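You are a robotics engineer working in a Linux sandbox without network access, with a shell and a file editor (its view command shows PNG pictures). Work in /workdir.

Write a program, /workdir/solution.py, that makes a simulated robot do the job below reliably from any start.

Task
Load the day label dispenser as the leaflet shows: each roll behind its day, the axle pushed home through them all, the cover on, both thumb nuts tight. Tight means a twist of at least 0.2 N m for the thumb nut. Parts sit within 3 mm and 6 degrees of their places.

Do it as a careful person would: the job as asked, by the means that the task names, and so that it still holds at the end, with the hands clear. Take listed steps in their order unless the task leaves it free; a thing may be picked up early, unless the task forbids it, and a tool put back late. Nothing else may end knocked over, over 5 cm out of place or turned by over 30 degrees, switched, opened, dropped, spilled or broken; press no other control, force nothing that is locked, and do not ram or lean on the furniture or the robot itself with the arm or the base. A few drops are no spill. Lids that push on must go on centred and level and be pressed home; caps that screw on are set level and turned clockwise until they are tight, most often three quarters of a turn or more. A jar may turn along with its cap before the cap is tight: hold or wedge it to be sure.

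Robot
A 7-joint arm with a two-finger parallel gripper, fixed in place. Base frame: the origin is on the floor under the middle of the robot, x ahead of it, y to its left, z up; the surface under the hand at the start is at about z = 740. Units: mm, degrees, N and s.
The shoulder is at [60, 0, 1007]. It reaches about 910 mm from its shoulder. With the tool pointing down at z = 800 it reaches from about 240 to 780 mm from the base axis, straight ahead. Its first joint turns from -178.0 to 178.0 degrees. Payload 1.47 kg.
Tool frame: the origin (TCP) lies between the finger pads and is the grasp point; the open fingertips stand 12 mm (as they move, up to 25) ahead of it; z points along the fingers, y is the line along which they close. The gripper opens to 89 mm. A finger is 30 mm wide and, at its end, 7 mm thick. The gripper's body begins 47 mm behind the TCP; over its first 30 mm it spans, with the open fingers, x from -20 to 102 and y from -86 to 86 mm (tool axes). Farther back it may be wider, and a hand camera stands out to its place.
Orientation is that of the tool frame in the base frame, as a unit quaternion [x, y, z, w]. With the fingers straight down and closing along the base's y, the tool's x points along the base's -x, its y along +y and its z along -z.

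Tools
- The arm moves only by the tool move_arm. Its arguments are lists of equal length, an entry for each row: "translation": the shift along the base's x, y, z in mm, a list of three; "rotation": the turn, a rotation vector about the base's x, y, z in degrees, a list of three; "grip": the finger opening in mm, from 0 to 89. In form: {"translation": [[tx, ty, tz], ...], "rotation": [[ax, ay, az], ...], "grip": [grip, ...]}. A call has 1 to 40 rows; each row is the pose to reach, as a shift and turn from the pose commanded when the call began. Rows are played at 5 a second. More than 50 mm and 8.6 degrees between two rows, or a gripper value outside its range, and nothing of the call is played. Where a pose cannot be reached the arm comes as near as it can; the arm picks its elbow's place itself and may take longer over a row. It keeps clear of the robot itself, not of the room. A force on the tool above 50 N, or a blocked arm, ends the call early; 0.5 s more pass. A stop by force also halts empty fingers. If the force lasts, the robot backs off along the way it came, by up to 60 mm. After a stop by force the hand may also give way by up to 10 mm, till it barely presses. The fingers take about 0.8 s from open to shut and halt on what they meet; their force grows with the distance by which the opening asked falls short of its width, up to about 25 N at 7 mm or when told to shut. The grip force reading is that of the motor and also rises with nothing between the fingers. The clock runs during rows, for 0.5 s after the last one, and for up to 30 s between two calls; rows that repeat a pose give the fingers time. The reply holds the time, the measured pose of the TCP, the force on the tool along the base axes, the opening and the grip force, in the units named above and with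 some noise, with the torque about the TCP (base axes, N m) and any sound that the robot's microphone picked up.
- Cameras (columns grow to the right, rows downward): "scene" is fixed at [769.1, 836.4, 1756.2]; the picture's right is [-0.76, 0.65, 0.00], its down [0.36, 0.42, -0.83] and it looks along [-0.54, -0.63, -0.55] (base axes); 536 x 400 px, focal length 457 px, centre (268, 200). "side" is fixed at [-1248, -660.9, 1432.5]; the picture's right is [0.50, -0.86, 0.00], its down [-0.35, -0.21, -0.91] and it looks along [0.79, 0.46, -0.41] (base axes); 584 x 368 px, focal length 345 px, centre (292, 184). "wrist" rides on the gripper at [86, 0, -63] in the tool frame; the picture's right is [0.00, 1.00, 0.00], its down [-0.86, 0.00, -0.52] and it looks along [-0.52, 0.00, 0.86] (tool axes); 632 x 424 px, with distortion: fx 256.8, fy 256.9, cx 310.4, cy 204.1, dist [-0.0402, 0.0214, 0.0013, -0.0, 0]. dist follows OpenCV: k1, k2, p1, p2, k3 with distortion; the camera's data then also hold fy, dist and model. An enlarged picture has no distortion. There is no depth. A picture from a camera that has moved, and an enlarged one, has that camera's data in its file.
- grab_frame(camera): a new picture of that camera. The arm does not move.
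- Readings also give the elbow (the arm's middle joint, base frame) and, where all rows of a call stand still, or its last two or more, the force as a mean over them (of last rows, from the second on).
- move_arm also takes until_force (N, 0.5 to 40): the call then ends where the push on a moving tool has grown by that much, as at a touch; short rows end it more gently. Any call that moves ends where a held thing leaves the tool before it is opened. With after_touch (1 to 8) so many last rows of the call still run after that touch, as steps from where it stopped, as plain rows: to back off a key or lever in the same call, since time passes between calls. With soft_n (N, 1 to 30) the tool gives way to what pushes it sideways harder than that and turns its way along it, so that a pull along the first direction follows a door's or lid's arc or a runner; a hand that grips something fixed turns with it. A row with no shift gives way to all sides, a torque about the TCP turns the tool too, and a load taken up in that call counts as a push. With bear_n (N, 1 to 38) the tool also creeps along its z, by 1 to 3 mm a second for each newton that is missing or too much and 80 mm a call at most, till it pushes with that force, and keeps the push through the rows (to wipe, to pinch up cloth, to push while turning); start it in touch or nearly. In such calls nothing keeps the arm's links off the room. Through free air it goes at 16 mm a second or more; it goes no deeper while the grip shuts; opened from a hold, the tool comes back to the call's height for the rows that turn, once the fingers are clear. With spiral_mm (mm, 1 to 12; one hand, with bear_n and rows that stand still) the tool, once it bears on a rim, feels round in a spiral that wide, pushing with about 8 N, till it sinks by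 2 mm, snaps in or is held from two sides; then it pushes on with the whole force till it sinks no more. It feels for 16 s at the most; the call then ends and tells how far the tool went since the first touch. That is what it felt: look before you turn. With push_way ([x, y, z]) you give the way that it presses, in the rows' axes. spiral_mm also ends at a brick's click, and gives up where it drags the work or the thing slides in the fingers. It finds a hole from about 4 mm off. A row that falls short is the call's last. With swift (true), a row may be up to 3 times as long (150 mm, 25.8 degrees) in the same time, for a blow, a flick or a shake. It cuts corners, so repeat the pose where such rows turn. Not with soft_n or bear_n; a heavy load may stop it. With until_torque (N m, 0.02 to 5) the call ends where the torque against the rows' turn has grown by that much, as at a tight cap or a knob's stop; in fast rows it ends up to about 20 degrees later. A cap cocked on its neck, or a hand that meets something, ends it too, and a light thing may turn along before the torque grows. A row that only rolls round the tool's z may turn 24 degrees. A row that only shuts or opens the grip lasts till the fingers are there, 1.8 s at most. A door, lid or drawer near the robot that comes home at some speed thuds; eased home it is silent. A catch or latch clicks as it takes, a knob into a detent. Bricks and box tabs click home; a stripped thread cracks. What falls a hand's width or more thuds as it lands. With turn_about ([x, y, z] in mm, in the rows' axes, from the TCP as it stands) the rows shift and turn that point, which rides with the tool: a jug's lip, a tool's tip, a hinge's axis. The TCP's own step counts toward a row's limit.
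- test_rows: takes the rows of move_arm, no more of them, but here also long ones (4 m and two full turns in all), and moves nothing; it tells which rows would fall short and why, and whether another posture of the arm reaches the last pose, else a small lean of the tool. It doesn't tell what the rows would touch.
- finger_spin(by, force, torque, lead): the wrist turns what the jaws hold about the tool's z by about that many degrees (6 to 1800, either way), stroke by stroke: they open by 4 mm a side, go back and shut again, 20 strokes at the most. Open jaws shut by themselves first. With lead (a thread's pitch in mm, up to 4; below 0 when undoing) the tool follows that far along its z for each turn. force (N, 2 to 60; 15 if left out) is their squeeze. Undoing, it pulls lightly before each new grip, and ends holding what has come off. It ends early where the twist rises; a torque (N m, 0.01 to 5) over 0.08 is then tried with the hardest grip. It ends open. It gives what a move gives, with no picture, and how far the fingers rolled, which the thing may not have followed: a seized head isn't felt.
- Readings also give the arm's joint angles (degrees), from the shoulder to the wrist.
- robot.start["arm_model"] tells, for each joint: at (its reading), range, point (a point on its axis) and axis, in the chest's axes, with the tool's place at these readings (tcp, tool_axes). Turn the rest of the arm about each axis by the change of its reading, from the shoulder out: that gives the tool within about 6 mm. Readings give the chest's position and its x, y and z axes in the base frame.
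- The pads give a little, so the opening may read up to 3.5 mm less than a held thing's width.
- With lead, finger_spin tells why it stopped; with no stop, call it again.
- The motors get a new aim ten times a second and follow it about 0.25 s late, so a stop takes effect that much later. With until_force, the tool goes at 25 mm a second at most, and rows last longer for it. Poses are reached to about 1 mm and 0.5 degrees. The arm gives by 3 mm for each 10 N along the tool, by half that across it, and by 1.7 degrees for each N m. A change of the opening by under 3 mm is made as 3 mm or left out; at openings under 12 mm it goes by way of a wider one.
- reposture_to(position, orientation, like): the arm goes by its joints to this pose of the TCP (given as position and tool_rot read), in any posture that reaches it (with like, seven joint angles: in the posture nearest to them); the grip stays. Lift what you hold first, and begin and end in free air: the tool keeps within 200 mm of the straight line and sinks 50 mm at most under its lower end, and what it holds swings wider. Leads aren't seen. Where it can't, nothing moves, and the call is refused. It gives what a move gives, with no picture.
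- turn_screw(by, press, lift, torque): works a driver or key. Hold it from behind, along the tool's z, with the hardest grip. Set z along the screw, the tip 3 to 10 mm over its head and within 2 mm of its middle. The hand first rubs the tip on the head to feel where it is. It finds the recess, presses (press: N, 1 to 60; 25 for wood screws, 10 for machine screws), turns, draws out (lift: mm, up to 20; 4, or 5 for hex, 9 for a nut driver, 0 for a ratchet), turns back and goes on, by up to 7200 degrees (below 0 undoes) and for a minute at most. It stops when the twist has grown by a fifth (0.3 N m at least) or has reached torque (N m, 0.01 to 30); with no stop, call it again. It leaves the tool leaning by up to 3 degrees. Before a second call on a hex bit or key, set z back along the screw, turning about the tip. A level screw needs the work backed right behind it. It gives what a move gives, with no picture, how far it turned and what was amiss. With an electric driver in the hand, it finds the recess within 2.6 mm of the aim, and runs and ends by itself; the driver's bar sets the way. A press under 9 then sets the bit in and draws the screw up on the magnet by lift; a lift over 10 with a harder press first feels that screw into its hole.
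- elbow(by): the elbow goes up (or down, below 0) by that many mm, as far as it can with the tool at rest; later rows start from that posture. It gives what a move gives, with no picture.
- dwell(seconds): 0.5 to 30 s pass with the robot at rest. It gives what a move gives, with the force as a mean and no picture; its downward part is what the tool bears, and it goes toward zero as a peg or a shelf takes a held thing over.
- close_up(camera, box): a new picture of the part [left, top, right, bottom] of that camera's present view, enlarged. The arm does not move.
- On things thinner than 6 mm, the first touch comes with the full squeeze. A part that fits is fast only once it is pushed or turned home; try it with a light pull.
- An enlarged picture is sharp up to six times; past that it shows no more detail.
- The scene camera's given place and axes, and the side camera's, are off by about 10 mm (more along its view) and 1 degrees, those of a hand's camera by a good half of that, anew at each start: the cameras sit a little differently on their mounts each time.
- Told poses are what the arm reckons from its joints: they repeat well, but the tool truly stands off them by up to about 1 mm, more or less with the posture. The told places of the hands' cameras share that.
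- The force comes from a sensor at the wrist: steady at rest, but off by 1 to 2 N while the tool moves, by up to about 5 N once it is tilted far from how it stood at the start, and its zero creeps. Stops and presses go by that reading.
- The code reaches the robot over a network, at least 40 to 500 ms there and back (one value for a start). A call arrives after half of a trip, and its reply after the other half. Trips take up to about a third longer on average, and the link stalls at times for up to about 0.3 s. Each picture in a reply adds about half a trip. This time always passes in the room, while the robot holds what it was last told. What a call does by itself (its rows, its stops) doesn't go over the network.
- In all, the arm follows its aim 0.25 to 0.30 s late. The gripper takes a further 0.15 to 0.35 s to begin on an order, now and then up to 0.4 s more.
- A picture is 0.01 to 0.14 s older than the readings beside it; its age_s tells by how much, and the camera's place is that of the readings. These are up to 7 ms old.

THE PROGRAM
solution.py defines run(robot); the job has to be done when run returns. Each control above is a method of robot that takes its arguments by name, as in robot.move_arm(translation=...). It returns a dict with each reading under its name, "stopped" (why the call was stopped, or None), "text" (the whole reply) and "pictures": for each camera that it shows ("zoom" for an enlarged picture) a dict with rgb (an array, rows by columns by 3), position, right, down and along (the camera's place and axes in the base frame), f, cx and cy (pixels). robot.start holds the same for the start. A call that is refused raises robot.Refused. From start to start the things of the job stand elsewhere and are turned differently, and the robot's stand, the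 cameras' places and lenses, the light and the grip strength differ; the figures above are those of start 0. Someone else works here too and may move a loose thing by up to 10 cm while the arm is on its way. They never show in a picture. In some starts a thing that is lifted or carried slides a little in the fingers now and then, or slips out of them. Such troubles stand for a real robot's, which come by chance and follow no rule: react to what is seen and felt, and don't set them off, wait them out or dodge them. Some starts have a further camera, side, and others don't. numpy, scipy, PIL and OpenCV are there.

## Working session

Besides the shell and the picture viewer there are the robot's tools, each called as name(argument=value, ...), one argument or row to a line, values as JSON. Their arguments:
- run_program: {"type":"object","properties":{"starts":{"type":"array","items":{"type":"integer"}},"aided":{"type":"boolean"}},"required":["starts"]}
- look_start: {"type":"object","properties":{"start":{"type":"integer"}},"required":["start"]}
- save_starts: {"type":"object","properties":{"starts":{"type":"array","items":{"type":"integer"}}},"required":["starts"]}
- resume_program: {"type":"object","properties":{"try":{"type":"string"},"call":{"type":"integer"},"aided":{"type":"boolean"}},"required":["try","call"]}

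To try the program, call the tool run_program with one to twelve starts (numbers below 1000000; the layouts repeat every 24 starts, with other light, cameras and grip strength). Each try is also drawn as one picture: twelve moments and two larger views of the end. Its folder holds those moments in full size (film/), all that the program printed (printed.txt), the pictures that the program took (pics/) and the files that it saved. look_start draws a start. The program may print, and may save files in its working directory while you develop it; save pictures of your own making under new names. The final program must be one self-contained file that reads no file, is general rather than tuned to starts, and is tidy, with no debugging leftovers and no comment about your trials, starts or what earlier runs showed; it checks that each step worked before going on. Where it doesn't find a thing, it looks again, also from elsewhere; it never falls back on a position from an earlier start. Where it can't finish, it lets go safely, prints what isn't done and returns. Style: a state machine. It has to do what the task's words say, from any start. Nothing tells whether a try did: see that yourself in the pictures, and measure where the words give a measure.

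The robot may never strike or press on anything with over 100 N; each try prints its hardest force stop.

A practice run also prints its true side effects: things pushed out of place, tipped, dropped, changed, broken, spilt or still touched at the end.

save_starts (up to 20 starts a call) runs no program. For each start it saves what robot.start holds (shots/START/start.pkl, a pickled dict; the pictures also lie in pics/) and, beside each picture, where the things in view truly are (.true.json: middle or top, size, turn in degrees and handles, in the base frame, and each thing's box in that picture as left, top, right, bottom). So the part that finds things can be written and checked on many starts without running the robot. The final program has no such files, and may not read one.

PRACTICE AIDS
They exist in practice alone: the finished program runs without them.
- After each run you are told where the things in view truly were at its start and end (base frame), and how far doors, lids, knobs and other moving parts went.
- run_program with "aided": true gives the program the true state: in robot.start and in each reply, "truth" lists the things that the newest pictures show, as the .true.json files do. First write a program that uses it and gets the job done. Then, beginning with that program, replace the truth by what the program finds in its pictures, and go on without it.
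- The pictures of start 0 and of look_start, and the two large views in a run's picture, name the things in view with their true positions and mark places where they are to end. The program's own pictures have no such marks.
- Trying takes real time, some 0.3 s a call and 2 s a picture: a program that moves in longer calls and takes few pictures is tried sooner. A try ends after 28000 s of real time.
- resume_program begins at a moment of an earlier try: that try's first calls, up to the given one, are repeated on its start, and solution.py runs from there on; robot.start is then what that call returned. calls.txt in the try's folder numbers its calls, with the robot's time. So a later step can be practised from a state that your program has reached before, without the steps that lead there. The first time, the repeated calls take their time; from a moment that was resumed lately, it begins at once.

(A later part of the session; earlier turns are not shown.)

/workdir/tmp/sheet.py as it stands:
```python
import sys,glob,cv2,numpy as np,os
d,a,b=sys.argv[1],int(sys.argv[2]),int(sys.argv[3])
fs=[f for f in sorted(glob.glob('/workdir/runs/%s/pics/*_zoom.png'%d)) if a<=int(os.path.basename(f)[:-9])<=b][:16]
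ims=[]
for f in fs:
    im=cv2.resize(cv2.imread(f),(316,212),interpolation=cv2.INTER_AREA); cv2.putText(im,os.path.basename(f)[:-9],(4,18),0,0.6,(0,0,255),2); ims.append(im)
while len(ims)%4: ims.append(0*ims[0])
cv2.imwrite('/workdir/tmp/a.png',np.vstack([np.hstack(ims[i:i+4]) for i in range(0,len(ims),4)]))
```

```bash
cd /workdir && sed -n 261,765p src/e_job.py
```

```text
            pose, _ = self.measure(part, pose.moved(-drop * ray / ray[2]), view, (2, 2, 0.1, 0.5, 0.5, 3))
        part.pose = pose

    def look_in_hand(self):
        """Measures how the part lies between the fingers now: as it was taken, sunk, or slid and tipped."""
        part, tool = self.part, self.tool
        taken, pivot = tool.carry(self.held), tool.out(EZ * (tip_ahead(self.hand.width) - 6.0))
        plumb = tool.spun(np.degrees(np.arctan2(*-tool.axes[2, ::2])) * EY).axes
        view = self.view_of(part, taken.moved(-4.0 * EZ), 15.0)
        best = (0.5, taken)
        for doubt, sunk, spread in ((0.0, 0.0, (3, 1.5, 3, 0.3, 1, 0.3)), (0.1, 9.0, (3, 1.5, 9, 0.3, 1, 0.3)),
                                    (0.16, 0.0, (12, 1.5, 12, 0.3, 4 if part.kind == 'roll' else 20, 0.3))):
            if best[0] < 1.0 - doubt:
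                pose, share = self.measure(part, taken.moved(sunk * plumb[:, 2]), view, spread, plumb, pivot, 2)
                best = max(best, (share - doubt, pose), key=lambda fit: fit[0])
        self.held = self.squared(tool.holding(best[1]))

    def tool_for(self, goal):
        """The tool pose that brings the held part to the goal with the least turn from the planned one."""
        rough = Frame(goal.origin, self.target.axes @ self.held.axes)
        exact = Frame(goal.origin, turn(self.part.turn_onto(rough, goal)) @ rough.axes)
        return exact.carry(self.held.inverse())

    # States: getting one's bearings.

    def locate(self):
        """Finds the day strip, first from where the hand stands, then from above."""
        hand = self.hand
        everywhere = np.arange(0.0, 360.0, 5.0)

        def search():
            view = self.eye.look()
            return find_strip(view, np.append(view.camera.origin[:2], TABLE_NOMINAL), 600.0, everywhere, 4.0)

        score, guess = search()
        first = azimuth(guess.origin if score > 0.12 else hand.p)
        radius = np.linalg.norm((guess.origin - SHOULDER)[:2]) if score > 0.35 else 560.0
        for offset in (0, 35, -35, 70, -70, 105, -105):
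            p = SHOULDER + np.clip(radius - 80.0, 420.0, 600.0) * level(first + offset)
            p[2] = TABLE_NOMINAL + 345.0
            hand.travel(hand.route(p, attitude(first + offset, 25.0), p[2]), OPEN)
            hand.raise_elbow()
            score, guess = search()
            if score > 0.45:
                view = self.eye.look(guess.out(corners((-170, 170), (-10, 100), (BASE_TOP,))))
                score, frame = find_strip(view, guess.origin, 170.0, guess.heading + np.arange(-6, 7), 1.5)
                if score > 0.5:
                    self.frame = frame
                    return 'calibrate'
        raise Trouble('the dispenser was not found')

    def calibrate(self):
        """Views the day strip from all round, for the camera's mount and the dispenser's frame."""
        strip = np.array([0.0, LABEL_V, BASE_TOP])
        outward = wrap(azimuth(self.frame.origin) - self.frame.heading)
        views, guesses = [], []
        for roll, distance, sight, off_axis in ((0, 230, (0, -0.1, -1), 5), (60, 330, (0.5, 0, -1), 18),
                                                (130, 210, (0, -0.6, -1), 0), (90, 220, (-0.4, -0.1, -1), 12),
                                                (0, 320, (0, 0.2, -1), 22), (-60, 210, (0.3, -0.5, -1), 10),
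                                                (-130, 300, (0, -0.3, -1), 5), (-90, 220, (0, 0.1, -1), 15)):
            self.go(self.vantage(strip, distance, sight, outward + roll, off_axis), lowest=220.0)
            view = self.eye.look(self.frame.out(corners((-120, 120), (25, 63), (BASE_TOP,))))
            score, guess = find_strip(view, self.frame.out(strip * [1, 1, 0]), 125.0,
                                      self.frame.heading + np.arange(-3, 3.1, 0.5), 1.0)
            if score > 0.2 and np.linalg.norm(guess.origin - self.frame.origin) < 60.0:
                views.append(view)
                guesses.append(guess)
        if len(views) < 5:
            raise Trouble('the day strip was not seen from enough sides')
        mount, frame, share, shift = calibrate(views, guesses)
        if share < 0.6 or shift > 3.0:
            raise Trouble('the views of the day strip do not agree')
        self.eye.mount, self.eye.within, self.frame = mount, frame, frame
        return 'choose'

    def choose(self):
        """Picks the next part in the leaflet's order, and what to do about it."""
        part = self.part = next((part for part in self.parts if not part.done), None)
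        if part in (self.axle, None) and not self.inspected:
            return 'inspect'
        if part is None:
            return 'finish'
        if part.pose is None:
            return 'survey'
        if part.cramped:
            return 'drag'
        if part.kind == 'axle':
            return 'push_axle' if in_bore(part.pose) else 'take'
        if part.kind == 'nut':
            return 'tighten' if part.lies_at(part.pose, part.seat, 9.0, 15.0) else 'take'
        return 'check' if part.lies_at(part.pose, part.seat) else 'take'

    def survey(self):
        """Looks over the table, station by station, for all parts whose places are not known."""
        wanted, tries = self.part, self.setbacks.get(self.part, 0)
        stations = [np.array([u, v, 0.0]) + min(tries // 2, 1) * 60.0 * level(130.0 * tries) for u, v in STATIONS]
        if wanted.lost_at is not None:
            stations.insert(0, wanted.lost_at * [1, 1, 0])
        self.traces = []
        for number, station in enumerate(stations):
            missing = [part for part in self.parts if part.pose is None]
            if not missing or (wanted not in missing and number > 3):
                break
            self.go(self.vantage(station, 400.0, off_axis=10.0), OPEN, lowest=200.0)
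            self.eye.tint = None
            view = self.eye.look()
            self.eye.tint = view.white
            for part in missing:
                spotted = [(score, pose) for score, pose in spot(view, part) if self.plausible(part, pose, view)]
                guesses = [pose for score, pose in spotted if score > LIKELY[part.kind]][:8]
                if part is wanted:
                    self.traces += spotted
                    if part.lost_at is not None and np.hypot(*station[:2]) < 260.0:
                        guesses += self.nests(part)[:None if part.kind == 'axle' else 1]
                part.pose = next(filter(None, (self.confirm(part, guess) for guess in guesses)), None)
        return 'search' if wanted.pose is None or wanted.lost_at is not None else 'choose'

    def search(self):
        """Looks closely at a part that has strayed, or at the likeliest traces of it, and at what it may have upset."""
        part = self.part
        if part.pose is None:
            part.pose = self.follow_traces(part)
        elif not (in_bore(part.pose) if part is self.axle else part.lies_at(part.pose, part.seat, 9.0, 15.0)):
            part.pose = self.examine(part, part.pose) or part.pose
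        for other in self.parts:
            if other.kind == 'roll' and other is not part and other.upset and part.distance(other.lost_at) < 200.0:
                other.pose = self.examine(other, other.pose or flat_frame(other.lost_at, 0.0)) or other.pose
        return 'choose'

    # States: handling.

    def plan(self, part):
        """How to take the part and where to: (grip, tool at the part, tool at the goal, the stand if it needs one)."""
        kind, obstacles = part.kind, self.obstacles(part)

        def place(pose, *ways, approach=0.0):
            return Spot(self.frame, kind, pose, obstacles, list(ways), approach)

        def untried(choices):
            return [grip for grip in choices if not any(resembles(kind, grip, bad) for bad in part.bad_grips)]

        start, up = place(part.pose, LIFT * EZ, approach=APPROACH), WAIT[kind] * EZ
        if kind == 'axle':
            back = (AXLE_AT_BORE - 12.0 - AXLE_BORNE) * EX
            seat = place(axis_frame([AXLE_BORNE, 0.0, BORE_Z], EX), up, back, back + up)
        else:
            seat = place(part.seat, up, up + 10.0 * EZ)
        way = plan_grip(untried(grips(kind)), start, seat)
        if way is not None:
            return way + (None,)
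        for stand in STANDS[kind] + HALFWAY.get(kind, []):
            if clearance(stand.out(part.skin), self.others(part)) > 15.0 and not part.lies_at(part.pose, stand, 15.0, 20.0):
                aside = place(stand, LIFT * EZ, approach=APPROACH)
                way = plan_grip(untried(spare_grips(kind)), start, aside)
                if way is not None and (stand not in STANDS[kind] or plan_grip(grips(kind), aside, seat) is not None):
                    return way + (stand,)
        part.cramped, part.bad_grips = not part.bad_grips, []
        raise Trouble('the %s cannot be reached where it lies' % part)

    def take(self):
        """Measures the part from close above, grips it and lifts it."""
        part = self.part
        self.grip, tool, _, _ = self.plan(part)
        for _ in range(3):
            hover, opening = tool.backed(APPROACH + 20.0), min(self.grip.width + 30.0, OPEN)
            if not self.reaches(hover) or clearance(hover.out(hand_points(opening)), self.obstacles()) < 3.0:
                hover = tool.moved(LIFT * EZ)
            screened = hidden(part.focus(part.pose)[None], hover.out(LENS), FIXTURES[2:4])[0]
            self.go(self.vantage(part.focus(part.pose), 200.0) if screened else hover, opening)
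            self.look_before_taking(part)
            planned, (self.grip, tool, self.target, self.stand) = tool, self.plan(part)
            change = turn_between(planned.axes, tool.axes), planned.origin - tool.origin
            changed = np.linalg.norm(change, axis=1).max() > 25.0
            if not changed:
                break
        if changed or screened:
            self.go(tool.moved(LIFT * EZ))
        self.source = tool
        self.close_on(tool)
        self.move(self.aim.moved(LIFT * EZ), step=10.0, until_force=15.0)
        if self.stand is None:
            return 'fit_' + part.kind
        part.bad_grips = []
        return self.setback('the %s needs a better grip' % part, 'set_aside')

    def bad_grip(self, reason):
        """A trouble for which the grip may be to blame, so that the next try takes another."""
        self.part.bad_grips.append(self.grip)
        return Trouble(reason % self.part)

    def close_on(self, tool):
        """Comes down on the part along the fingers and closes them on it."""
        self.move(tool.backed(APPROACH), step=15.0, rest=2, grip=self.grip.width + SLACK[self.part.kind])
        if self.touch(tool, 5.0, 4.0) > 2.0:
            raise self.bad_grip('the fingers met something beside the %s')
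        self.hand.set_grip(0.0)
        if abs(self.hand.width - self.grip.width + 0.5) > 3.0:
            raise Trouble('the fingers did not close on the %s' % self.part)
        self.held = self.squared(self.aim.holding(self.part.pose))

    def squared(self, held):
        """The part's pose in the tool frame once the flat pads have centred and aligned it."""
        along = held.axes[:, 0]
        aligned = unit(along * ([0, 1, 0] if abs(along[1]) > 0.7 else [1, 0, 1]))
        return Frame(held.origin * [1, 0, 1], turn(np.degrees(np.cross(along, aligned))) @ held.axes)

    def let_go(self, rise=LIFT):
        """Opens the fingers just enough and draws them up."""
        self.part.pose, self.held = self.tool.carry(self.held), None
        self.hand.set_grip(self.hand.width + SLACK[self.part.kind])
        self.move(self.aim.moved(rise * EZ), step=10.0, until_force=10.0)

    def lower_onto(self, goal, force, slack, shifts):
        """Brings the held part down on its goal, trying the shifts in turn until it sinks to within `slack`."""
        up = WAIT[self.part.kind] * EZ
        self.go(self.tool_for(goal).moved(up))
        for shift in shifts:
            self.look_in_hand()
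            tool = self.tool_for(goal.moved(shift))
            if not (self.reaches(tool, -6.0) and self.reaches(tool.moved(up), -6.0)):
                raise Trouble('the %s has turned too far in the fingers' % self.part)
            self.move(tool.moved(up), step=5.0, rest=1)
            self.hand.trim()
            if self.touch(tool.moved((slack + 2.0) * EZ), force, 2.5) < 1.0:
                self.to(tool.moved(-3.0 * EZ), step=1.0, until_force=force)
                if self.tool.origin[2] - tool.origin[2] < slack:
                    return
            self.move(tool.moved(up), step=8.0, rest=1)
        raise self.bad_grip('the %s did not go down into its place')

    def set_aside(self):
        """Puts the part down where it can be taken again in a better grip."""
        tool = self.tool_for(self.stand)
        self.go(tool.moved(LIFT * EZ))
        self.touch(tool.moved(12.0 * EZ), 3.0, 5.0)
        self.touch(tool.moved(-4.0 * EZ), 3.0, 1.5)
        self.let_go()
        self.part.pose = self.stand.moved(-3.0 * EZ) if self.stand in HALFWAY['nut'] else self.stand
        return 'take'

    def drag(self):
        """Presses the fingertips on a part that no grip reaches, and draws it toward free room."""
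        part, opening = self.part, 13.0
        part.cramped = False
        with suppress(Trouble):
            self.plan(part)
            return 'take'
        part.cramped = False
        points, walls = part.pose.out(part.skin), FIXTURES[:4] + [easel(EASEL_FOOT)] + self.others(part)
        shift = max(ring(30.0, 12), key=lambda shift: sum(clearance(points + k * shift, walls) for k in (0.5, 1.0)))
        top = (part.focus(part.pose) + 0.3 * shift * (part is self.cover)) * [1, 1, 0] + points[:, 2].max() * EZ
        for lean, heading in product((0, 15, 30, 45), range(0, 360, 30)):
            tool = flat_frame(top, heading).carry(pinch(-15.0 * np.sign(lean), 0.0, 0.0, lean, opening))
            way = [tool.moved(k * shift + z * EZ) for k in (0, 1) for z in (-10.0, LIFT)]
            swept = np.vstack([pose.out(hand_points(opening)) for pose in way])
            if all(self.reaches(pose, 2.0) for pose in way) and clearance(swept, walls + FIXTURES[4:6]) > 3.0:
                break
        else:
            raise Trouble('there is no room for the hand over the %s' % part)
        self.go(tool.moved(30.0 * EZ), opening)
        self.touch(tool.moved((5.0 - top[2]) * EZ), 4.0, 1.5)
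        self.to(self.aim.moved(shift), step=1.0, bear_n=5.0, push_way=[0.0, 0.0, -1.0])
        self.hand.resync(self.hand.reply)
        self.move(self.aim.moved(LIFT * EZ), step=10.0)
        part.lose()
        return 'choose'

    def check(self):
        """Makes sure that the part sits in its place."""
        part = self.part
        part.done = self.inspected = False
        if not self.seated(part):
            return self.setback('the %s does not sit right' % part, REDO[part.kind])
        part.done = True
        return 'choose'

    def fit_roll(self):
        """Lowers the roll into the bay behind its day."""
        self.lower_onto(self.part.seat, 3.0, 3.0, [k * EX for k in (0.0, 1.5, -1.5)])
        self.let_go()
        return 'check'

    def fit_axle(self):
        """Feels for the bore with the axle's tip and slides the axle in until the fingers near the wall."""
        def at(u, v=0.0, z=0.0):
            return self.tool_for(axis_frame([u, v, BORE_Z + z], EX))

        before = AXLE_AT_BORE - 12.0
        self.go(at(before, z=WAIT['axle']))
        self.move(at(before), step=10.0, rest=1)
        self.hand.trim()
        for v, z in [(0, 0), (0, 3), (0, -3), (0, 6), (0, -6), (3, 0), (-3, 0), (0, 9), (0, -9), (0, 12), (0, -12)]:
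            self.move(at(before, v, z), step=3.0)
            if self.touch(at(AXLE_AT_BORE + 14.0, v, z), 3.0, 1.5) < 1.0:
                break
            self.move(at(before, v, z), step=4.0)
        else:
            raise Trouble('the axle did not find the bore')
        grip_at = self.held.inverse().origin * EX       # the height at which the tip went in tells how the axle droops
        droop = np.degrees(z / (AXLE_HALF - grip_at[0])) * self.aim.carry(self.held).axes[1]
        self.held = self.held.carry(Frame(grip_at, turn(droop))).carry(WORLD.moved(-grip_at))
        points, depth = hand_points(WIDTH['axle'] + SLACK['axle']), AXLE_BORNE
        while depth < -45.0 and clearance(at(depth + 1.0).out(points), self.obstacles(self.axle)) > 3.0:
            depth += 1.0
        self.move(at(AXLE_AT_BORE + 14.0), step=1.0, until_force=10.0)
        if self.touch(at(depth), 6.0, 5.0) > depth - AXLE_BORNE + 1.0:
            raise Trouble('the axle is blocked inside the dispenser')
        self.let_go()
        return 'push_axle'

    def push_axle(self):
        """Takes the axle by its knob, levels it and pushes it into the far bore."""
        axle = self.axle
        bore, home = np.array([-STUD_U, 0.0, BORE_Z - 0.7]), axle.seat.origin[0]

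        def plan(pose):
            ends = [Spot(self.frame, 'axle', p, self.obstacles(axle), [LIFT * EZ]) for p in (pose, axle.seat)]
            way = plan_grip(knob_grips(), *ends)
            if way is None:
                raise Trouble('the knob of the axle cannot be reached')
            return way

        if axle.pose.origin[0] < home - 25.0:
            along = EX - (bore[2] - BORE_Z + CORE_R - ROD_R) / (axle.pose.origin[0] + AXLE_HALF - bore[0]) * EZ
            guess = axis_frame(bore + (axle.pose.origin[0] - bore[0]) * along, along)
            self.go(plan(guess)[1].backed(70.0), 60.0)
            view = self.view_of(axle, guess, 12.0)
            axle.pose, share = self.measure(axle, guess, view, (10, 2.5, 1, 0.01, 0.5, 2), pivot=bore)
            if share < 0.6:
                raise Trouble('the knob of the axle is not seen at the bore')
        else:
            self.go(plan(axle.pose)[1].backed(70.0), 60.0)
        self.grip, tool, self.target = plan(axle.pose)
        self.close_on(tool)
        start = axle.pose.origin[0]
        for rise in (0.0, 0.7, -0.7, 1.4, -1.4, 2.1, 2.8):
            along = unit(EX + np.radians(rise) * EZ)

            def at(u):
                return self.tool_for(axis_frame(bore - 0.3 * EZ + (u - bore[0]) * along, along))

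            self.move(at(start), step=1.0, rest=1, until_force=15.0)
            self.touch(at(max(start, home - 14.0)), 6.0, 3.0)
            start = home - 16.0
            if self.touch(at(home + 4.0), 6.0, 1.0) < 7.0:
                break
        else:
            raise Trouble('the axle did not enter the far bore')
        self.move(self.aim.moved((self.tool.origin - self.aim.origin) * EX), step=1.0, rest=1)
        self.let_go()
        return 'check'

    def fit_cover(self):
        """Lowers the cover over both studs."""
        self.lower_onto(self.cover.seat, 4.0, 3.0, lattice(1.8))
        self.let_go()
        return 'check'

    def fit_nut(self):
        """Sets the nut on the start of its thread."""
        self.lower_onto(self.part.seat.moved((NUT_START_Z - NUT_Z) * EZ), 3.0, 2.5, lattice(1.5))
        return 'tighten'

    def strokes(self, nut):
        """The lean and the first and last heading for turning a nut clockwise as far as the arm can at a time."""
        outward = azimuth(self.frame.out(nut.seat.origin)) - self.frame.heading
        points, obstacles = hand_points(WIDTH['nut'] + SLACK['nut'])[::2], self.obstacles(nut)
        for lean in range(0, 61, 5):
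            def fits(roll):
                tools = [nut_pinch(outward + roll, lean).moved(nut.seat.origin + z * EZ) for z in (0.0, 20.0)]
                return all(self.reaches(tool, 2.0) for tool in tools) and clearance(tools[0].out(points), obstacles) > 1.0

            if fits(0):
                first, last = (next((roll - step for roll in range(step, 25 * step, step) if not fits(roll)), 24 * step)
                               for step in (5, -5))
                if first - last >= 70:
                    return lean, outward + first, outward + last
        raise Trouble('the %s cannot be turned from here' % nut)

    def tighten(self):
        """Runs the nut down its stud, stroke by stroke, and on until it holds the twist and the pads slip on it."""
        nut, hand, width = self.part, self.hand, WIDTH['nut']
        lean, first, last = self.strokes(nut)
        if self.held is not None:
            self.let_go(20.0)
        turned = 0.0

        def at(heading):
            z = max(NUT_START_Z - THREAD_PITCH * turned / 360.0, NUT_Z) - NUT_Z
            return nut_pinch(heading, lean).moved(nut.seat.origin + z * EZ)

        def sweep(start, end, pace, rest=0, **options):
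            headings = list(np.linspace(start, end, int(np.ceil(abs(end - start) / pace)) + 1)[1:]) + [end] * rest
            poses = [self.frame.carry(at(heading)) for heading in headings]
            return hand.play([(pose.origin, pose.axes) for pose in poses], **options)

        def twist():
            return (hand.moment + np.cross(hand.p - self.frame.out(nut.seat.origin), hand.force) / 1000.0)[2]

        def twists_along(headings, pace):
            readings = [twist()]
            for start, end in zip(headings, headings[1:]):
                if not sweep(start, end, pace):
                    raise Trouble('the hand was stopped at the %s' % nut)
                readings.append(twist())
            return np.array(readings)

        self.go(at(last).moved(20.0 * EZ), width + SLACK['nut'], lowest=0.0)
        if self.touch(at(last), 5.0, 3.0) > 2.0:
            raise Trouble('the fingers met something beside the %s' % nut)
        stroke = np.linspace(last, first, 13)       # the sensor's zero changes along it, so it is read with open fingers
        idle = np.polynomial.Polynomial.fit(stroke, twists_along(stroke, 8.0), 3)
        snug, twists = False, []
        while turned < 3600.0 and (len(twists) < 12 or sum(max(t - TIGHT, 0.0) for t in twists) < 0.5):
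            creep = twist() - idle(first)
            hand.set_grip(0.0)
            if abs(hand.width - width + 0.5) > 3.0:
                raise Trouble('the %s is not on its stud' % nut)
            if snug:
                headings = np.arange(first, max(last, first - 140.0) - 1.0, -10.0)
                felt, heading = (twists_along(headings, 3.5) - idle(headings) - creep)[1:], headings[-1]
                snug = felt.max() > SNUG
                twists = twists + list(felt) if snug else []
            else:
                snug = not sweep(first, last, 8.0, until_torque=0.15 + float(idle(stroke).max() - idle(first)))
                heading = last + (self.tool.heading - last + 30.0) % 360.0 - 30.0 if snug else last
            turned += first - heading
            hand.set_grip(width + SLACK['nut'])
            sweep(heading, first, 8.0, rest=2)
        if sum(t > TIGHT for t in twists) < 3:
            raise Trouble('the %s does not come tight' % nut)
        print('The %s holds a twist of %.2f N m.' % (nut, sorted(twists)[-3]))
        self.move(self.aim.moved(LIFT * EZ), step=10.0, until_force=10.0)
        return 'check'

    def inspect(self):
        """Looks once more at the rolls before the axle goes in, and at the axle and the nuts in the end."""
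        for part in self.parts:
            if part.done and (part.kind in ('axle', 'nut') or not self.axle.done and part.kind == 'roll'):
                self.part = part
                state = self.check()
                if not part.done:
                    return state
        self.inspected = True
        return 'choose'

    # States: setbacks and the end.

    def setback(self, reason, then):
        """Counts a setback against the part at hand; gives the state to go on with."""
        print('Setback: %s.' % reason)
        self.setbacks[self.part] = self.setbacks.get(self.part, 0) + 1
        self.inspected = False
        return then if self.setbacks[self.part] <= MOST_SETBACKS else 'give_up'

    def draw_up(self):
        """Opens the fingers if they press on something that is not held, and lifts the hand out of the work."""
        if self.held is None and self.hand.squeezing:
            self.hand.set_grip(self.hand.width + 10.0)
        if self.hand.p[2] < TABLE_NOMINAL + 160.0:
            self.hand.shift(LIFT * EZ, step=8.0, until_force=10.0)

    def recover(self):
        """Frees the hand; a part that is still held goes back to where it was, else all loose parts are sought anew."""
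        part = self.part
        self.hand.feel()
        if self.held is not None:
            pose = self.tool.carry(self.held)
            if not self.hand.squeezing:
                part.pose, self.held = pose, None
            elif part.kind == 'axle' and in_bore(pose):
                if pose.origin[0] > AXLE_BORNE - 1.0:
                    self.let_go()
                    return 'choose'
                self.move(self.aim.moved((AXLE_AT_BORE - 20.0 - pose.origin[0]) * EX), step=4.0, until_force=15.0)
        self.draw_up()
        self.hand.raise_elbow()
        if self.held is not None:
            self.target, self.stand = self.source, part.pose
            return 'set_aside'
        if part is None:
            return 'locate'
        for loose in self.parts:
            if not loose.done:
                loose.lose()
        return 'choose'

    def give_up(self):
        """Puts down what the hand still holds and leaves the rest as it is."""
        try:
            if self.recover() == 'set_aside':
                self.set_aside()
        except (Trouble, self.robot.Refused):
            if self.held is not None:
                self.hand.shift(-300.0 * EZ, step=5.0, until_force=3.0)
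                self.held = None
            self.draw_up()
        print('Not done: %s.' % ', '.join(str(part) for part in self.parts if not part.done))
        return 'done'

    def finish(self):
        """Takes the hand clear of the dispenser."""
        self.go(self.vantage(np.zeros(3), 400.0), OPEN, lowest=200.0)
        print('The dispenser is loaded.')
        return 'done'
```

```bash
cd /workdir && cat src/dev.py; ls runs/062_start128 ; head -c 1500 runs/062_start128/calls.txt
```

```text
# ---- development only ----
import pickle, time, traceback, sys, os, glob, builtins
np.set_printoptions(precision=2, suppress=True, linewidth=160)
_log = open('log.txt', 'w', buffering=1)
say = builtins.print
def print(*a, **k):
    say(*a, file=_log, **k)
class Spy:
    def __init__(s, robot):
        s._r = robot; s.start = robot.start; s.Refused = robot.Refused; s.truth = {}; s.n = 0; s.t = 0; s.last = robot.start; s.verbose = True
        s.take(robot.start)
    def take(s, r):
        nuts = 0
        for t in r.get('truth') or []:
            k = t['name']
            if k == 'thumb nut':
                k = k + str(nuts); nuts += 1
            s.truth[k] = t
        s.fresh = r.get('truth')
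        if 't' in r: s.t = r['t']; s.last = r
    def __getattr__(s, k):
        f = getattr(s._r, k)
        def call(**kw):
            r = f(**kw); s.n += 1; s.take(r)
            if 'elbow' in r and k not in ('close_up', 'grab_frame'):
                W = np.array(r['position']) - 247 * Rotation.from_quat(r['tool_rot']).as_matrix()[:, 2] - SHOULDER; E = np.array(r['elbow']) - SHOULDER
                A = axis_frame([0, 0, 0], W).into(E); sw = np.degrees(np.arctan2(A[1], A[2]))
                if k == 'elbow' or abs(sw - getattr(s, '_sw', 0) if '_sw' in s.__dict__ else sw) > 20: print('   SWIVEL %d %.0f' % (s.n, sw), r['joint angles']); s._sw = sw
            if k not in ('close_up', 'grab_frame', 'test_rows'):
                extra = {a: b for a, b in r.items() if a not in ('stopped', 'text', 't', 'position', 'tool_rot', 'force', 'moment', 'grip_width', 'grip_force', 'joint angles', 'elbow', "joints allow a turn about the tool's z of", 'chest position', 'chest axes', 'truth', 'pictures', 'mean force')}
                if s.verbose or extra or r['stopped']:
                    J = JOB[0]
                    p = np.array(r['position']); F = np.array(r.get('mean force', r['force'])); M = np.array(r['moment'])
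                    if J and J.frame is not None: p = J.frame.into(p); F = F @ J.frame.axes; M = M @ J.frame.axes
                    o = {a: b for a, b in kw.items() if a not in ('translation', 'rotation', 'grip', 'push_way', 'position', 'orientation', 'like')}
                    print(f"   [{s.n} t={s.t}] {k if k != 'move_arm' else len(kw['grip'])} {o or ''} p={p.round(1)} F={F.round(1)} M={M} w={r['grip_width']} gf={r['grip_force']} j={[int(a) for a in r['joint angles']]}", (r['stopped'] or '').replace('the force on the tool changed by as much as was asked', 'TOUCH').split('; the commanded')[0], {a: b for a, b in extra.items() if not a.startswith('stop')} or '', 'SHORT' if 'out of reach' in r['text'] else '')
            return r
        return call
JOB = [None]; TAG = ['']; EXTRA = [None]
_look = Eye.look
def look(self, points=None):
    v = _look(self, points)
    J = JOB[0]; v.n = self.robot.n; v.truth = self.robot.fresh
    fr = lambda f: None if f is None else (f.origin, f.axes)
    ok, jpg = cv2.imencode('.png', v.rgb[..., ::-1])
    pickle.dump(dict(png=jpg, f=v.f, centre=v.centre, told=fr(v.told), tool=fr(v.tool), opening=v.opening, mount=fr(self.mount), frame=fr(J.frame), truth=self.robot.fresh, tag=TAG[0], inD=True, tint=self.tint, extra=EXTRA[0], parts=flat(J.parts), within=fr(self.within)), open('w%04d.pk' % self.robot.n, 'wb'))
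    return v
Eye.look = look
def truth_frame(th):
    red = np.array(th['red label roll']['centre']); br = np.array(th['brown label roll']['centre'])
    h = round(heading_of(br - red) / 45) * 45
    o = red + 374 * level(h) - 35 * level(h + 90); o[2] = 740
    return flat_frame(o, h)
def tell(J, *names):
    for t in J.robot.fresh or []:
        if any(n in t['name'] for n in names):
            print('   TRUE', t['name'], J.frame.into(t['centre']).round(1), 'yaw', round(wrap(t['yaw'] - J.frame.heading), 1), 'tilt', t['tilt'], t['foot_top_z'], ('pitch %.1f' % axle_pitch(t)) if 'axle' in t['name'] else '', {k: v for k, v in t.items() if k not in ('name', 'centre', 'size', 'yaw', 'tilt', 'foot_top_z')} or '')
def peek(J, *names):
    """fresh truth of everything via the scene camera"""
    J.robot.grab_frame(camera='scene'); tell(J, *names)
def flat(o):
    if isinstance(o, Frame): return ('F', o.origin, o.axes)
    if isinstance(o, dict): return {k: flat(v) for k, v in o.items()}
    if isinstance(o, list): return [flat(v) for v in o]
    if type(o).__name__ == 'Part': return ('P', flat(dict(o.__dict__, bad_grips=[])))
    return o
def unflat(o):
    if isinstance(o, tuple) and len(o) == 3 and isinstance(o[0], str) and o[0] == 'F': return Frame(o[1], o[2])
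    if isinstance(o, tuple) and len(o) == 2 and isinstance(o[0], str) and o[0] == 'P':
        p = Part.__new__(Part); p.__dict__.update(unflat(o[1])); return p
    if isinstance(o, dict): return {k: unflat(v) for k, v in o.items()}
    if isinstance(o, list): return [unflat(v) for v in o]
    return o
def checkpoint(J, state):
    J.hand.note(J.robot.move_arm(translation=[[0, 0, 0]], rotation=[[0, 0, 0]], grip=[J.hand.grip]))
    d = dict(ip=J.parts.index(J.part) if J.part else None, job=flat({k: v for k, v in J.__dict__.items() if k not in ('robot', 'hand', 'eye', 'setbacks', 'traces', 'grip')}), eye=flat({k: v for k, v in J.eye.__dict__.items() if k not in ('robot', 'hand')}),
             aim=(J.hand.aim_p, J.hand.aim_R, J.hand.grip), n=J.robot.n, state=state, t=J.robot.t, p=J.hand.p, truth=J.robot.truth)
    pickle.dump(d, open('c%04d.ck' % J.robot.n, 'wb')); print('CHECKPOINT', state, J.robot.n, J.robot.t)
def make(robot):
    robot.start.setdefault('arm_model', pickle.load(open('/workdir/tmp/model0.pk', 'rb')))
    robot = Spy(robot)
    if robot.start['t'] < 1:
        J = Job(robot); JOB[0] = J; return J, 'locate'
    best = None
    for f in sorted(glob.glob('/workdir/runs/*/c*.ck'), reverse=True):
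        d = pickle.load(open(f, 'rb'))
        e = abs(d['t'] - robot.start['t']) * 0.02 + np.abs(d['p'] - robot.start['position']).max()
        if best is None or e < best[0]: best = (e, f, d)
    e, f, d = best; say('resume from', f, e)
    J = Job.__new__(Job); JOB[0] = J; J.robot = robot; J.hand = Hand(robot); J.hand.aim_p, J.hand.aim_R, J.hand.grip = d['aim']
    J.eye = Eye.__new__(Eye); J.eye.__dict__.update(unflat(d['eye'])); J.eye.robot, J.eye.hand = robot, J.hand
    J.__dict__.update(unflat(d['job'])); J.axle, J.cover = J.parts[7:9]; J.setbacks = {}; J.traces = []; J.__dict__.setdefault('inspected', True); [(p.__dict__.setdefault('lost_at', None), p.__dict__.setdefault('bad_grips', []), p.__dict__.setdefault('missed_at', []), p.__dict__.setdefault('cramped', False)) for p in J.parts]; J.part = J.parts[d['ip']] if d['ip'] is not None else None; robot.n = d['n']; robot.truth = {**d['truth'], **robot.truth}
    return J, d['state']
def axle_pitch(t):
    ext = t['foot_top_z'][1] - t['foot_top_z'][0]; tilt = np.radians(t['tilt'])
    ps = np.radians(np.arange(0, 30, 0.05)); r = np.arccos(np.clip(np.cos(tilt) / np.cos(ps), -1, 1))
    return np.degrees(ps[np.abs(262 * np.sin(ps) + 22 * np.cos(ps) * (np.abs(np.cos(r)) + np.sin(r)) - ext).argmin()])
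_measure = Job.measure
def measure(self, part, guess, view, *a, **k):
    f = 'w%04d.pk' % view.n; d = pickle.load(open(f, 'rb')); d['tag'] = '%s %s' % (STATE[0], part)
    d['extra'] = flat(dict(kind=part.kind, name=part.name, guess=guess, a=list(a), k=k)); pickle.dump(d, open(f, 'wb'))
    pose, share = _measure(self, part, guess, view, *a, **k)
    key = {'roll': part.name + ' label', 'axle': 'axle', 'cover': 'cover', 'nut': 'thumb'}[part.kind]
    T = [t for t in self.robot.fresh or [] if key in t['name']]
    s = ''
    if T:
        t = min(T, key=lambda t: np.linalg.norm(self.frame.into(t['centre']) - pose.origin))
        s = 'err %s true yaw %.1f tilt %s' % ((pose.origin - self.frame.into(t['centre'])).round(1), wrap(t['yaw'] - self.frame.heading), t['tilt'])
    print('  MEASURE w%04d' % self.robot.n, part, 'q %.2f' % share, pose.origin.round(1), 'moved', (pose.origin - guess.origin).round(1), part.turn_onto(guess, pose).round(1), 'h %.1f z %.1f' % (pose.heading, np.degrees(np.arcsin(pose.axes[2, 0]))), s)
    TAG[0] = STATE[0]; EXTRA[0] = None
    return pose, share
Job.measure = measure
STATE = ['']
def final(J):
    T = J.robot.truth
    if not all(p.done for p in J.parts) or 'clear cover' not in T: return
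    J.go(J.vantage(np.array([-60.0, 0, 50]), 330.0, (0.2, 0.4, -1)), OPEN); J.eye.look(); T = J.robot.truth
    nuts = sorted((J.frame.into(t['centre']) for t in J.robot.fresh if 'thumb' in t['name']), key=lambda p: p[0])
    if len(nuts) < 2: print('FINAL nuts unseen'); return
    o = (nuts[0] + nuts[1]) / 2 - NUT_Z * EZ
    e = lambda k, p: J.frame.into(T[k]['centre']) - o - p.seat.origin
    rolls = np.array([e(p.name + ' label roll', p) for p in J.parts[:7]])
    print('FINAL rolls', np.abs(rolls).max(0).round(1), 'axle', e('axle rod', J.axle).round(1), 'cover', e('clear cover', J.cover).round(1))

_anyhow = fit_anyhow
def fit_anyhow(part, place, views, obstacles):
    J = JOB[0]; t0 = time.process_time(); pose, share = _anyhow(part, place, views, obstacles)
    pickle.dump(dict(ns=[v.n for v in views], place=flat(place), kind=part.kind, name=part.name), open('x%04d.ex' % J.robot.n, 'wb'))
    key = part.name + ' label' if part.kind == 'roll' else part.kind if part.kind != 'nut' else 'thumb'
    T = [t for v in views for t in v.truth or [] if key in t['name']]; s = ''
    if T:
        t = min(T, key=lambda t: np.linalg.norm(J.frame.into(t['centre']) - pose.origin))
        s = 'err %s true yaw %.1f tilt %s' % ((pose.origin - J.frame.into(t['centre'])).round(1), wrap(t['yaw'] - J.frame.heading), t['tilt'])
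    print('  EXAMINE', [v.n for v in views], part, 'q %.2f' % share, pose.origin.round(1), 'h %.0f tilt %.0f' % (pose.heading, np.degrees(np.arccos(pose.axes[2, 2 if part.kind == 'cover' else 0]))), s, '%.1fs' % (time.process_time() - t0))
    return pose, share
_fit = np.polynomial.Polynomial.fit
def _pfit(x, y, deg):
    p = _fit(x, y, deg); print('  IDLE', np.round(y, 2), 'res', np.abs(p(x) - y).max().round(3), 'range %.0f' % np.ptp(x)); return p
np.polynomial.Polynomial.fit = staticmethod(_pfit)
calls.txt
film
film.png
pics
printed.txt
solution.py
1 0.2 s close_up
2 9.2 s move_arm
3 10.2 s elbow
4 10.3 s close_up
5 10.9 s close_up
6 13.6 s move_arm
7 13.7 s close_up
8 19.3 s move_arm
9 19.6 s close_up
10 24.8 s move_arm
11 24.9 s close_up
12 29.5 s move_arm
13 29.6 s close_up
14 34.6 s move_arm
15 34.7 s close_up
16 39.4 s move_arm
17 39.5 s close_up
18 44.8 s move_arm
19 45.0 s close_up
20 48.7 s move_arm
21 48.8 s close_up
22 53.7 s move_arm
23 53.8 s close_up
24 54.1 s close_up
25 54.4 s close_up
26 54.7 s close_up
27 55.0 s close_up
28 55.4 s close_up
29 55.7 s close_up
30 56.1 s close_up
31 56.8 s close_up
32 57.1 s close_up
33 58.7 s close_up
34 59.1 s close_up
35 62.4 s move_arm
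36 62.5 s close_up
37 64.0 s close_up
38 73.0 s move_arm
39 73.1 s close_up
40 75.0 s move_arm
41 78.5 s move_arm
42 80.5 s move_arm
43 83.6 s move_arm
44 86.2 s move_arm
45 87.5 s move_arm
46 88.5 s elbow
47 91.0 s move_arm
48 91.2 s close_up
49 91.5 s close_up
50 91.8 s close_up
51 92.0 s close_up
52 92.3 s close_up
53 92.6 s close_up
54 92.9 s close_up
55 93.2 s close_up
56 93.4 s close_up
57 93.7 s close_up
58 94.0 s close_up
59 94.3 s close_up
60 94.5 s close_up
61 95.2 s close_up
62 95.5 s close_up
63 96.8 s close_up
64 97.2 s close_up
65 100.4 s move_arm
66 100.6 s close_up
67 100.9 s close_up
68 101.2 s close_up
69 101.5 s close_up
70 102.0 s close_up
71 105.0 s move_arm
72 105.2 s close_up
73 110.0 s move_arm
74 110.1 s close_up
75 115.6 s move_arm
76 115.7 s close_up
77 116.8 s elbow
78 127.4 s move_arm
79 127.5 s close_up
80 1
```

```bash
cd /workdir && grep -n "^class \|^def \|    def " src/d_parts.py src/d_spot.py; sed -n '/^class Part/,/^def /p' src/d_parts.py
```

```text
src/d_parts.py:3:def lathe(*rings):
src/d_parts.py:9:class Solid:
src/d_parts.py:12:    def __init__(self, points):
src/d_parts.py:20:    def distance(self, points):
src/d_parts.py:24:    def outline(self, eye, gap):
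src/d_parts.py:47:class Part:
src/d_parts.py:50:    def __init__(self, kind, name, seat=None):
src/d_parts.py:59:    def __str__(self):
src/d_parts.py:62:    def lose(self):
src/d_parts.py:68:    def upset(self):
src/d_parts.py:75:    def solids(self):
src/d_parts.py:79:    def points(self):
src/d_parts.py:83:    def skin(self):
src/d_parts.py:87:    def distance(self, points, pose=None):
src/d_parts.py:91:    def focus(self, pose):
src/d_parts.py:95:    def around(self, pose, margin):
src/d_parts.py:101:    def resting_height(self, pose):
src/d_parts.py:105:    def turn_onto(self, pose, goal):
src/d_parts.py:115:    def lies_at(self, pose, goal, distance=3.0, angle=6.0):
src/d_parts.py:119:    def likeness(self, view):
src/d_parts.py:145:def disc(pixels):
src/d_parts.py:149:def tray_colour(view):
src/d_parts.py:153:def hidden(points, eye, obstacles, skip=0.0):
src/d_parts.py:161:def sharp_steps(profiles):
src/d_parts.py:168:def visible_outline(view, image, part, pose, obstacles):
src/d_parts.py:186:class Outline:
src/d_parts.py:189:    def __init__(self, views, images, part, pose, reach, obstacles):
src/d_parts.py:211:    def shifts(self, pose):
src/d_parts.py:216:    def votes(self, shifts, blur):
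src/d_parts.py:231:def fit_outline(part, pose, views, spread, obstacles=(), axes=np.eye(3), pivot=None, sides=3):
src/d_parts.py:243:    def placed(x):
src/d_parts.py:247:    def gaps(x):
src/d_parts.py:275:def spread_axes(count):
src/d_parts.py:281:def match_silhouettes(part, place, views):
src/d_parts.py:314:def collar_evidence(pose, views):
src/d_parts.py:325:def fit_anyhow(part, guess, views, obstacles):
src/d_parts.py:327:    def fit(pose, spread):
src/d_spot.py:3:def work_area(view):
src/d_spot.py:12:def patches(view, mask, smallest):
src/d_spot.py:22:def dark_patches(view, area):
src/d_spot.py:27:def centre_of(outline):
src/d_spot.py:36:def match_patch(view, part, points, patch, axes):
src/d_spot.py:53:def spot_roll(view, area, part):
src/d_spot.py:60:def spot_nut(view, area, part):
src/d_spot.py:68:def spot_axle(view, area, part):
src/d_spot.py:76:    def lane(image, start, side):
src/d_spot.py:80:    def flank(start, side):
src/d_spot.py:104:def spot_cover(view, area, part):
src/d_spot.py:124:def spot(view, part):
class Part:
    """A loose part and its pose in the dispenser's frame, as far as that is known."""

    def __init__(self, kind, name, seat=None):
        self.kind, self.name, self.seat = kind, name, seat
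        self.pose = None
        self.lost_at = None     # where it was last known to be
        self.missed_at = []     # where it seemed to be from afar, but was not from close by
        self.bad_grips = []
        self.cramped = False    # whether no grip at all reached it where it lay
        self.done = False

    def __str__(self):
        return self.kind if self.name == self.kind else '%s %s' % (self.name, self.kind)

    def lose(self):
        """Gives up its pose, keeping only where to begin the search."""
        if self.pose is not None:
            self.lost_at, self.pose = self.pose.origin, None

    @property
    def upset(self):
        """Whether it was lost from sight and has not been seen again in the same place."""
        if self.done or self.lost_at is None:
            return False
        return self.pose is None or np.linalg.norm(self.pose.origin - self.lost_at) > 8.0

    @property
    def solids(self):
        return SHAPES[self.kind]

    @property
    def points(self):
        return np.vstack([solid.points for solid in self.solids])

    @property
    def skin(self):
        """Points all over it, a few mm apart."""
        return np.vstack([solid.skin for solid in self.solids])

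    def distance(self, points, pose=None):
        inside = (pose or self.pose).into(points)
        return np.min([solid.distance(inside) for solid in self.solids], axis=0)

    def focus(self, pose):
        """The point by which it is looked at: its middle, or that of the axle's knob."""
        return pose.out(self.solids[0].middle if self.kind == 'axle' else np.zeros(3))

    def around(self, pose, margin):
        """The corners of a box around the part at this pose; of the axle, around its knob's end."""
        if self.kind == 'axle':
            return pose.out(corners((-AXLE_HALF - margin, -50.0), (-20.0 - margin, 20.0 + margin), (0.0,)))
        return pose.out(corners(*zip(self.points.min(0) - margin, self.points.max(0) + margin)))

    def resting_height(self, pose):
        """How high its middle is if it lies like this on whatever is under it."""
        return ground_under(pose.origin) + pose.origin[2] - pose.out(self.points)[:, 2].min()

    def turn_onto(self, pose, goal):
        """The least turn, as a rotation vector, that makes the part at `pose` lie as at `goal`."""
        if self.kind == 'cover':
            return min((turn_between(pose.axes, goal.spun(angle * EZ).axes) for angle in (0, 180)), key=np.linalg.norm)
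        axis, aim = pose.axes[:, 0], goal.axes[:, 0]
        aim = -aim if self.kind == 'roll' and axis @ aim < 0 else aim
        across = np.cross(axis, aim)
        size = np.linalg.norm(across)
        return across / max(size, 1e-9) * np.degrees(np.arctan2(size, axis @ aim))

    def lies_at(self, pose, goal, distance=3.0, angle=6.0):
        return (np.linalg.norm(pose.origin - goal.origin) < distance
                and np.linalg.norm(self.turn_onto(pose, goal)) < angle)

    def likeness(self, view):
        """How much each pixel looks like this part; it falls by about one across its outline."""
        if self.kind == 'cover':
            gleam = ramp(view.rgb.min(2).astype(np.float32), 232.0, 248.0) * ramp(view.val, 1.04, 1.12)
            return np.maximum(view.hued(213, 25) * ramp(view.sat, 0.03, 0.17) * ramp(view.val, 0.4, 0.6), gleam)
        if self.kind in ('nut', 'axle'):
            return -0.6 * np.log(view.val + 0.1)
        if self.name == 'black':
            red, green, blue = cv2.split(view.colour)
            tinge = np.maximum(np.abs(green - red), np.abs(blue - green) - 0.03) / (view.val + 0.08)
            image = (ramp(view.val, 0.75, 0.4) + ramp(view.val, 0.35, 0.1)) / 2.0 * ramp(tinge, 0.2, 0.06)
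        else:
            image = view.hued(*ROLL_HUES[self.name]) * ramp(view.sat, *((0.3, 0.55) if self.name == 'blue' else (0.1, 0.35)))
        if self.name in ('brown', 'orange'):        # they share a hue; orange is what is vivid, and the shade next to that
            vivid = ramp(np.hypot(view.sat, 0.85 * view.val), 0.86, 0.96) * ramp(view.sat, 0.35, 0.45) * (image > 0.3)
            solid = cv2.erode((vivid > 0.5).astype(np.uint8), disc(5.0))
            near = ramp(cv2.distanceTransform(1 - solid, cv2.DIST_L2, 3) / np.sqrt(1.0 + solid.sum()), 0.8, 0.5)
            vivid = cv2.dilate(vivid, disc(5.0))
            image = image * (np.maximum(vivid, near * ramp(view.val, 0.75, 0.6)) if self.name == 'orange' else 1.0 - vivid)
        own_label = corners((-14.5, 14.5), (LABEL_V - 10.7, LABEL_V + 10.7), (LABEL_Z,)) + self.seat.origin * EX
        return np.where(view.outline(own_label), np.nan, image)


ROLL_HUES = dict(HUES, brown=(23, 10))


def disc(pixels):
```

```bash
cd /workdir && awk '$2>640 && $2<1480 {printf "%s:%d%s ", $1,$2,substr($4,1,1)}' runs/062_start128/calls.txt | fold -w 200 | head -40; ls runs/062_start128/pics | tail -8; cat runs/062_start128/pics/$(ls runs/062_start128/pics | grep json | tail -1)
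```

```text
307:640m 308:642m 309:645m 310:648m 311:648c 312:654m 313:654c 314:656m 315:659m 316:662m 317:663m 318:666m 319:667e 320:670m 321:671m 322:671c 323:671c 324:672c 325:677m 326:678m 327:678c 328:684m 32
9:684c 330:690m 331:690c 332:691e 333:695m 334:695c 335:697m 336:701m 337:703m 338:706m 339:711m 340:712c 341:713m 342:714m 343:716m 344:718m 345:720m 346:722m 347:723m 348:724r 349:726r 350:727r 351:
729r 352:730r 353:731r 354:732r 355:739m 356:741m 357:743m 358:744m 359:745m 360:747m 361:748m 362:749m 363:750m 364:752m 365:753m 366:755m 367:756m 368:757m 369:758m 370:760m 371:762m 372:765m 373:76
8m 374:769e 375:772m 376:772c 377:772c 378:773c 379:773c 380:777m 381:777c 382:783m 383:783c 384:789m 385:789c 386:790e 387:797m 388:797c 389:800m 390:803m 391:805m 392:808m 393:814m 394:814c 395:815m
 396:816m 397:818m 398:820m 399:821m 400:821c 401:822m 402:825m 403:826m 404:827m 405:828m 406:829c 407:830m 408:832m 409:833m 410:834m 411:834c 412:835m 413:837m 414:839m 415:840m 416:840c 417:841m 4
18:842m 419:844m 420:845m 421:847m 422:847c 423:848m 424:850m 425:852m 426:853m 427:853c 428:854m 429:856m 430:857m 431:859m 432:859c 433:860m 434:862m 435:863m 436:865m 437:865c 438:866m 439:868m 440
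:869m 441:871m 442:871c 443:872m 444:874m 445:875m 446:877m 447:877c 448:878m 449:880m 450:882m 451:883m 452:883c 453:884m 454:886m 455:888m 456:889m 457:889c 458:890m 459:892m 460:894m 461:895m 462:8
95c 463:896m 464:898m 465:900m 466:901m 467:901c 468:902m 469:904m 470:906m 471:907m 472:907c 473:908m 474:910m 475:912m 476:913m 477:913c 478:914m 479:916m 480:918m 481:919m 482:919c 483:920m 484:922
m 485:924m 486:925m 487:925c 488:926m 489:928m 490:930m 491:931m 492:932m 493:935m 494:936e 495:941m 496:944m 497:947m 498:948m 499:950m 500:953m 501:963m 502:963c 503:970m 504:970c 505:972m 506:973e 
507:975m 508:975c 509:976c 510:976c 511:983m 512:983c 513:989m 514:990m 515:990c 516:996m 517:997m 518:997c 519:998e 520:1005m 521:1005c 522:1008m 523:1012m 524:1014m 525:1017m 526:1024m 527:1024c 528
:1025m 529:1027m 530:1028m 531:1029m 532:1029c 533:1030m 534:1031m 535:1032m 536:1033c 537:1034m 538:1036m 539:1037m 540:1039m 541:1039c 542:1040m 543:1042m 544:1043m 545:1045m 546:1045c 547:1046m 548
:1048m 549:1049m 550:1051m 551:1051c 552:1052m 553:1054m 554:1055m 555:1056m 556:1057c 557:1058m 558:1060m 559:1061m 560:1063m 561:1063c 562:1064m 563:1066m 564:1067m 565:1069m 566:1069c 567:1070m 568
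:1072m 569:1073m 570:1075m 571:1075c 572:1076m 573:1078m 574:1079m 575:1080m 576:1081c 577:1082m 578:1084m 579:1085m 580:1086m 581:1086c 582:1087m 583:1089m 584:1091m 585:1092m 586:1092c 587:1093m 588
:1095m 589:1097m 590:1098m 591:1098c 592:1099m 593:1101m 594:1102m 595:1104m 596:1105m 597:1105c 598:1106m 599:1108m 600:1109m 601:1111m 602:1112m 603:1112c 604:1113m 605:1115m 606:1117m 607:1118m 608
:1118c 609:1119m 610:1121m 611:1122m 612:1124m 613:1125m 614:1125c 615:1126m 616:1128m 617:1129m 618:1131m 619:1131c 620:1132m 621:1134m 622:1135m 623:1136m 624:1138m 625:1139m 626:1142m 627:1143e 628
:1150m 629:1153m 630:1156m 631:1157m 632:1159m 633:1162m 634:1171m 635:1172c 636:1175m 637:1178m 638:1180m 639:1183m 640:1191m 641:1191c 642:1192m 643:1194m 644:1196m 645:1197m 646:1197c 647:1198m 648
:1200m 649:1201m 650:1203m 651:1203c 652:1204m 653:1206m 654:1207m 655:1209m 656:1210m 657:1210c 658:1211m 659:1213m 660:1215m 661:1216m 662:1217m 663:1217c 664:1219m 665:1221m 666:1222m 667:1223m 668
:1224m 669:1224c 670:1226m 671:1228m 672:1230m 673:1231m 674:1232m 675:1233e 676:1240m 677:1242m 678:1244m 679:1247m 680:1248m 681:1250m 682:1253m 683:1257m 684:1257c 685:1260m 686:1263m 687:1265m 688
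:1268m 689:1276m 690:1276c 691:1277m 692:1279m 693:1280m 694:1282m 695:1285m 696:1286e 697:1293m 698:1296m 699:1299m 700:1300m 701:1302m 702:1305m 703:1309m 704:1309c 705:1312m 706:1315m 707:1317m 708
:1320m 709:1328m 710:1328c 711:1329m 712:1331m 713:1333m 714:1334m 715:1337m 716:1338e 717:1346m 718:1348m 719:1351m 720:1353m 721:1354m 722:1357m 723:1361m 724:1361c 725:1364m 726:1368m 727:1370m 728
:1373m 729:1380m 730:1381c 731:1382m 732:1384m 733:1386m 734:1387m 735:1388m 736:1389e 737:1396m 738:1397m 739:1400m 740:1401e 741:1406m 742:1406c 743:1406c 744:1409m 745:1410c 746:1410c 747:1414m 748
:1414c 749:1420m 750:1420c 751:1425m 752:1425c 753:1426e 754:1438m 755:1443m 756:1443c 757:1447m 758:1450m 759:1452m 760:1455m 761:1457m 762:1460m 763:1461e 764:1463m 765:1465m 766:1468m 767:1469m 768
:1471m 769:1474m 806_zoom.json
806_zoom.png
808_zoom.json
808_zoom.png
810_zoom.json
810_zoom.png
814_zoom.json
814_zoom.png
{"position": [405.7, -279.7, 916.0], "right": [-0.1555, 0.9879, 0.0023], "down": [0.8906, 0.1412, -0.4322], "along": [-0.4273, -0.0652, -0.9018], "f": 1146.1, "cx": 353.7, "cy": 202.4, "age_s": 0.132}
```

```bash
cd /workdir && ls runs/062_start128/pics | grep png | awk -F_ '$1>300{printf "%s ", $1}'; python3 tmp/sheet.py 062_start128 325 440
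```

```text
302 304 306 308 323 337 340 347 354 357 366 367 368 371 373 376 379 385 423 424 425 426 428 430 432 435 442 448 454 459 464 470 476 481 486 491 496 501 506 511 517 522 527 532 537 553 555 559 560 561 563 566 569 573 579 584 588 593 598 604 609 614 619 624 629 634 639 644 650 657 662 668 673 690 696 701 706 712 718 724 740 746 761 767 781 788 800 801 803 804 806 808 810 814 
```

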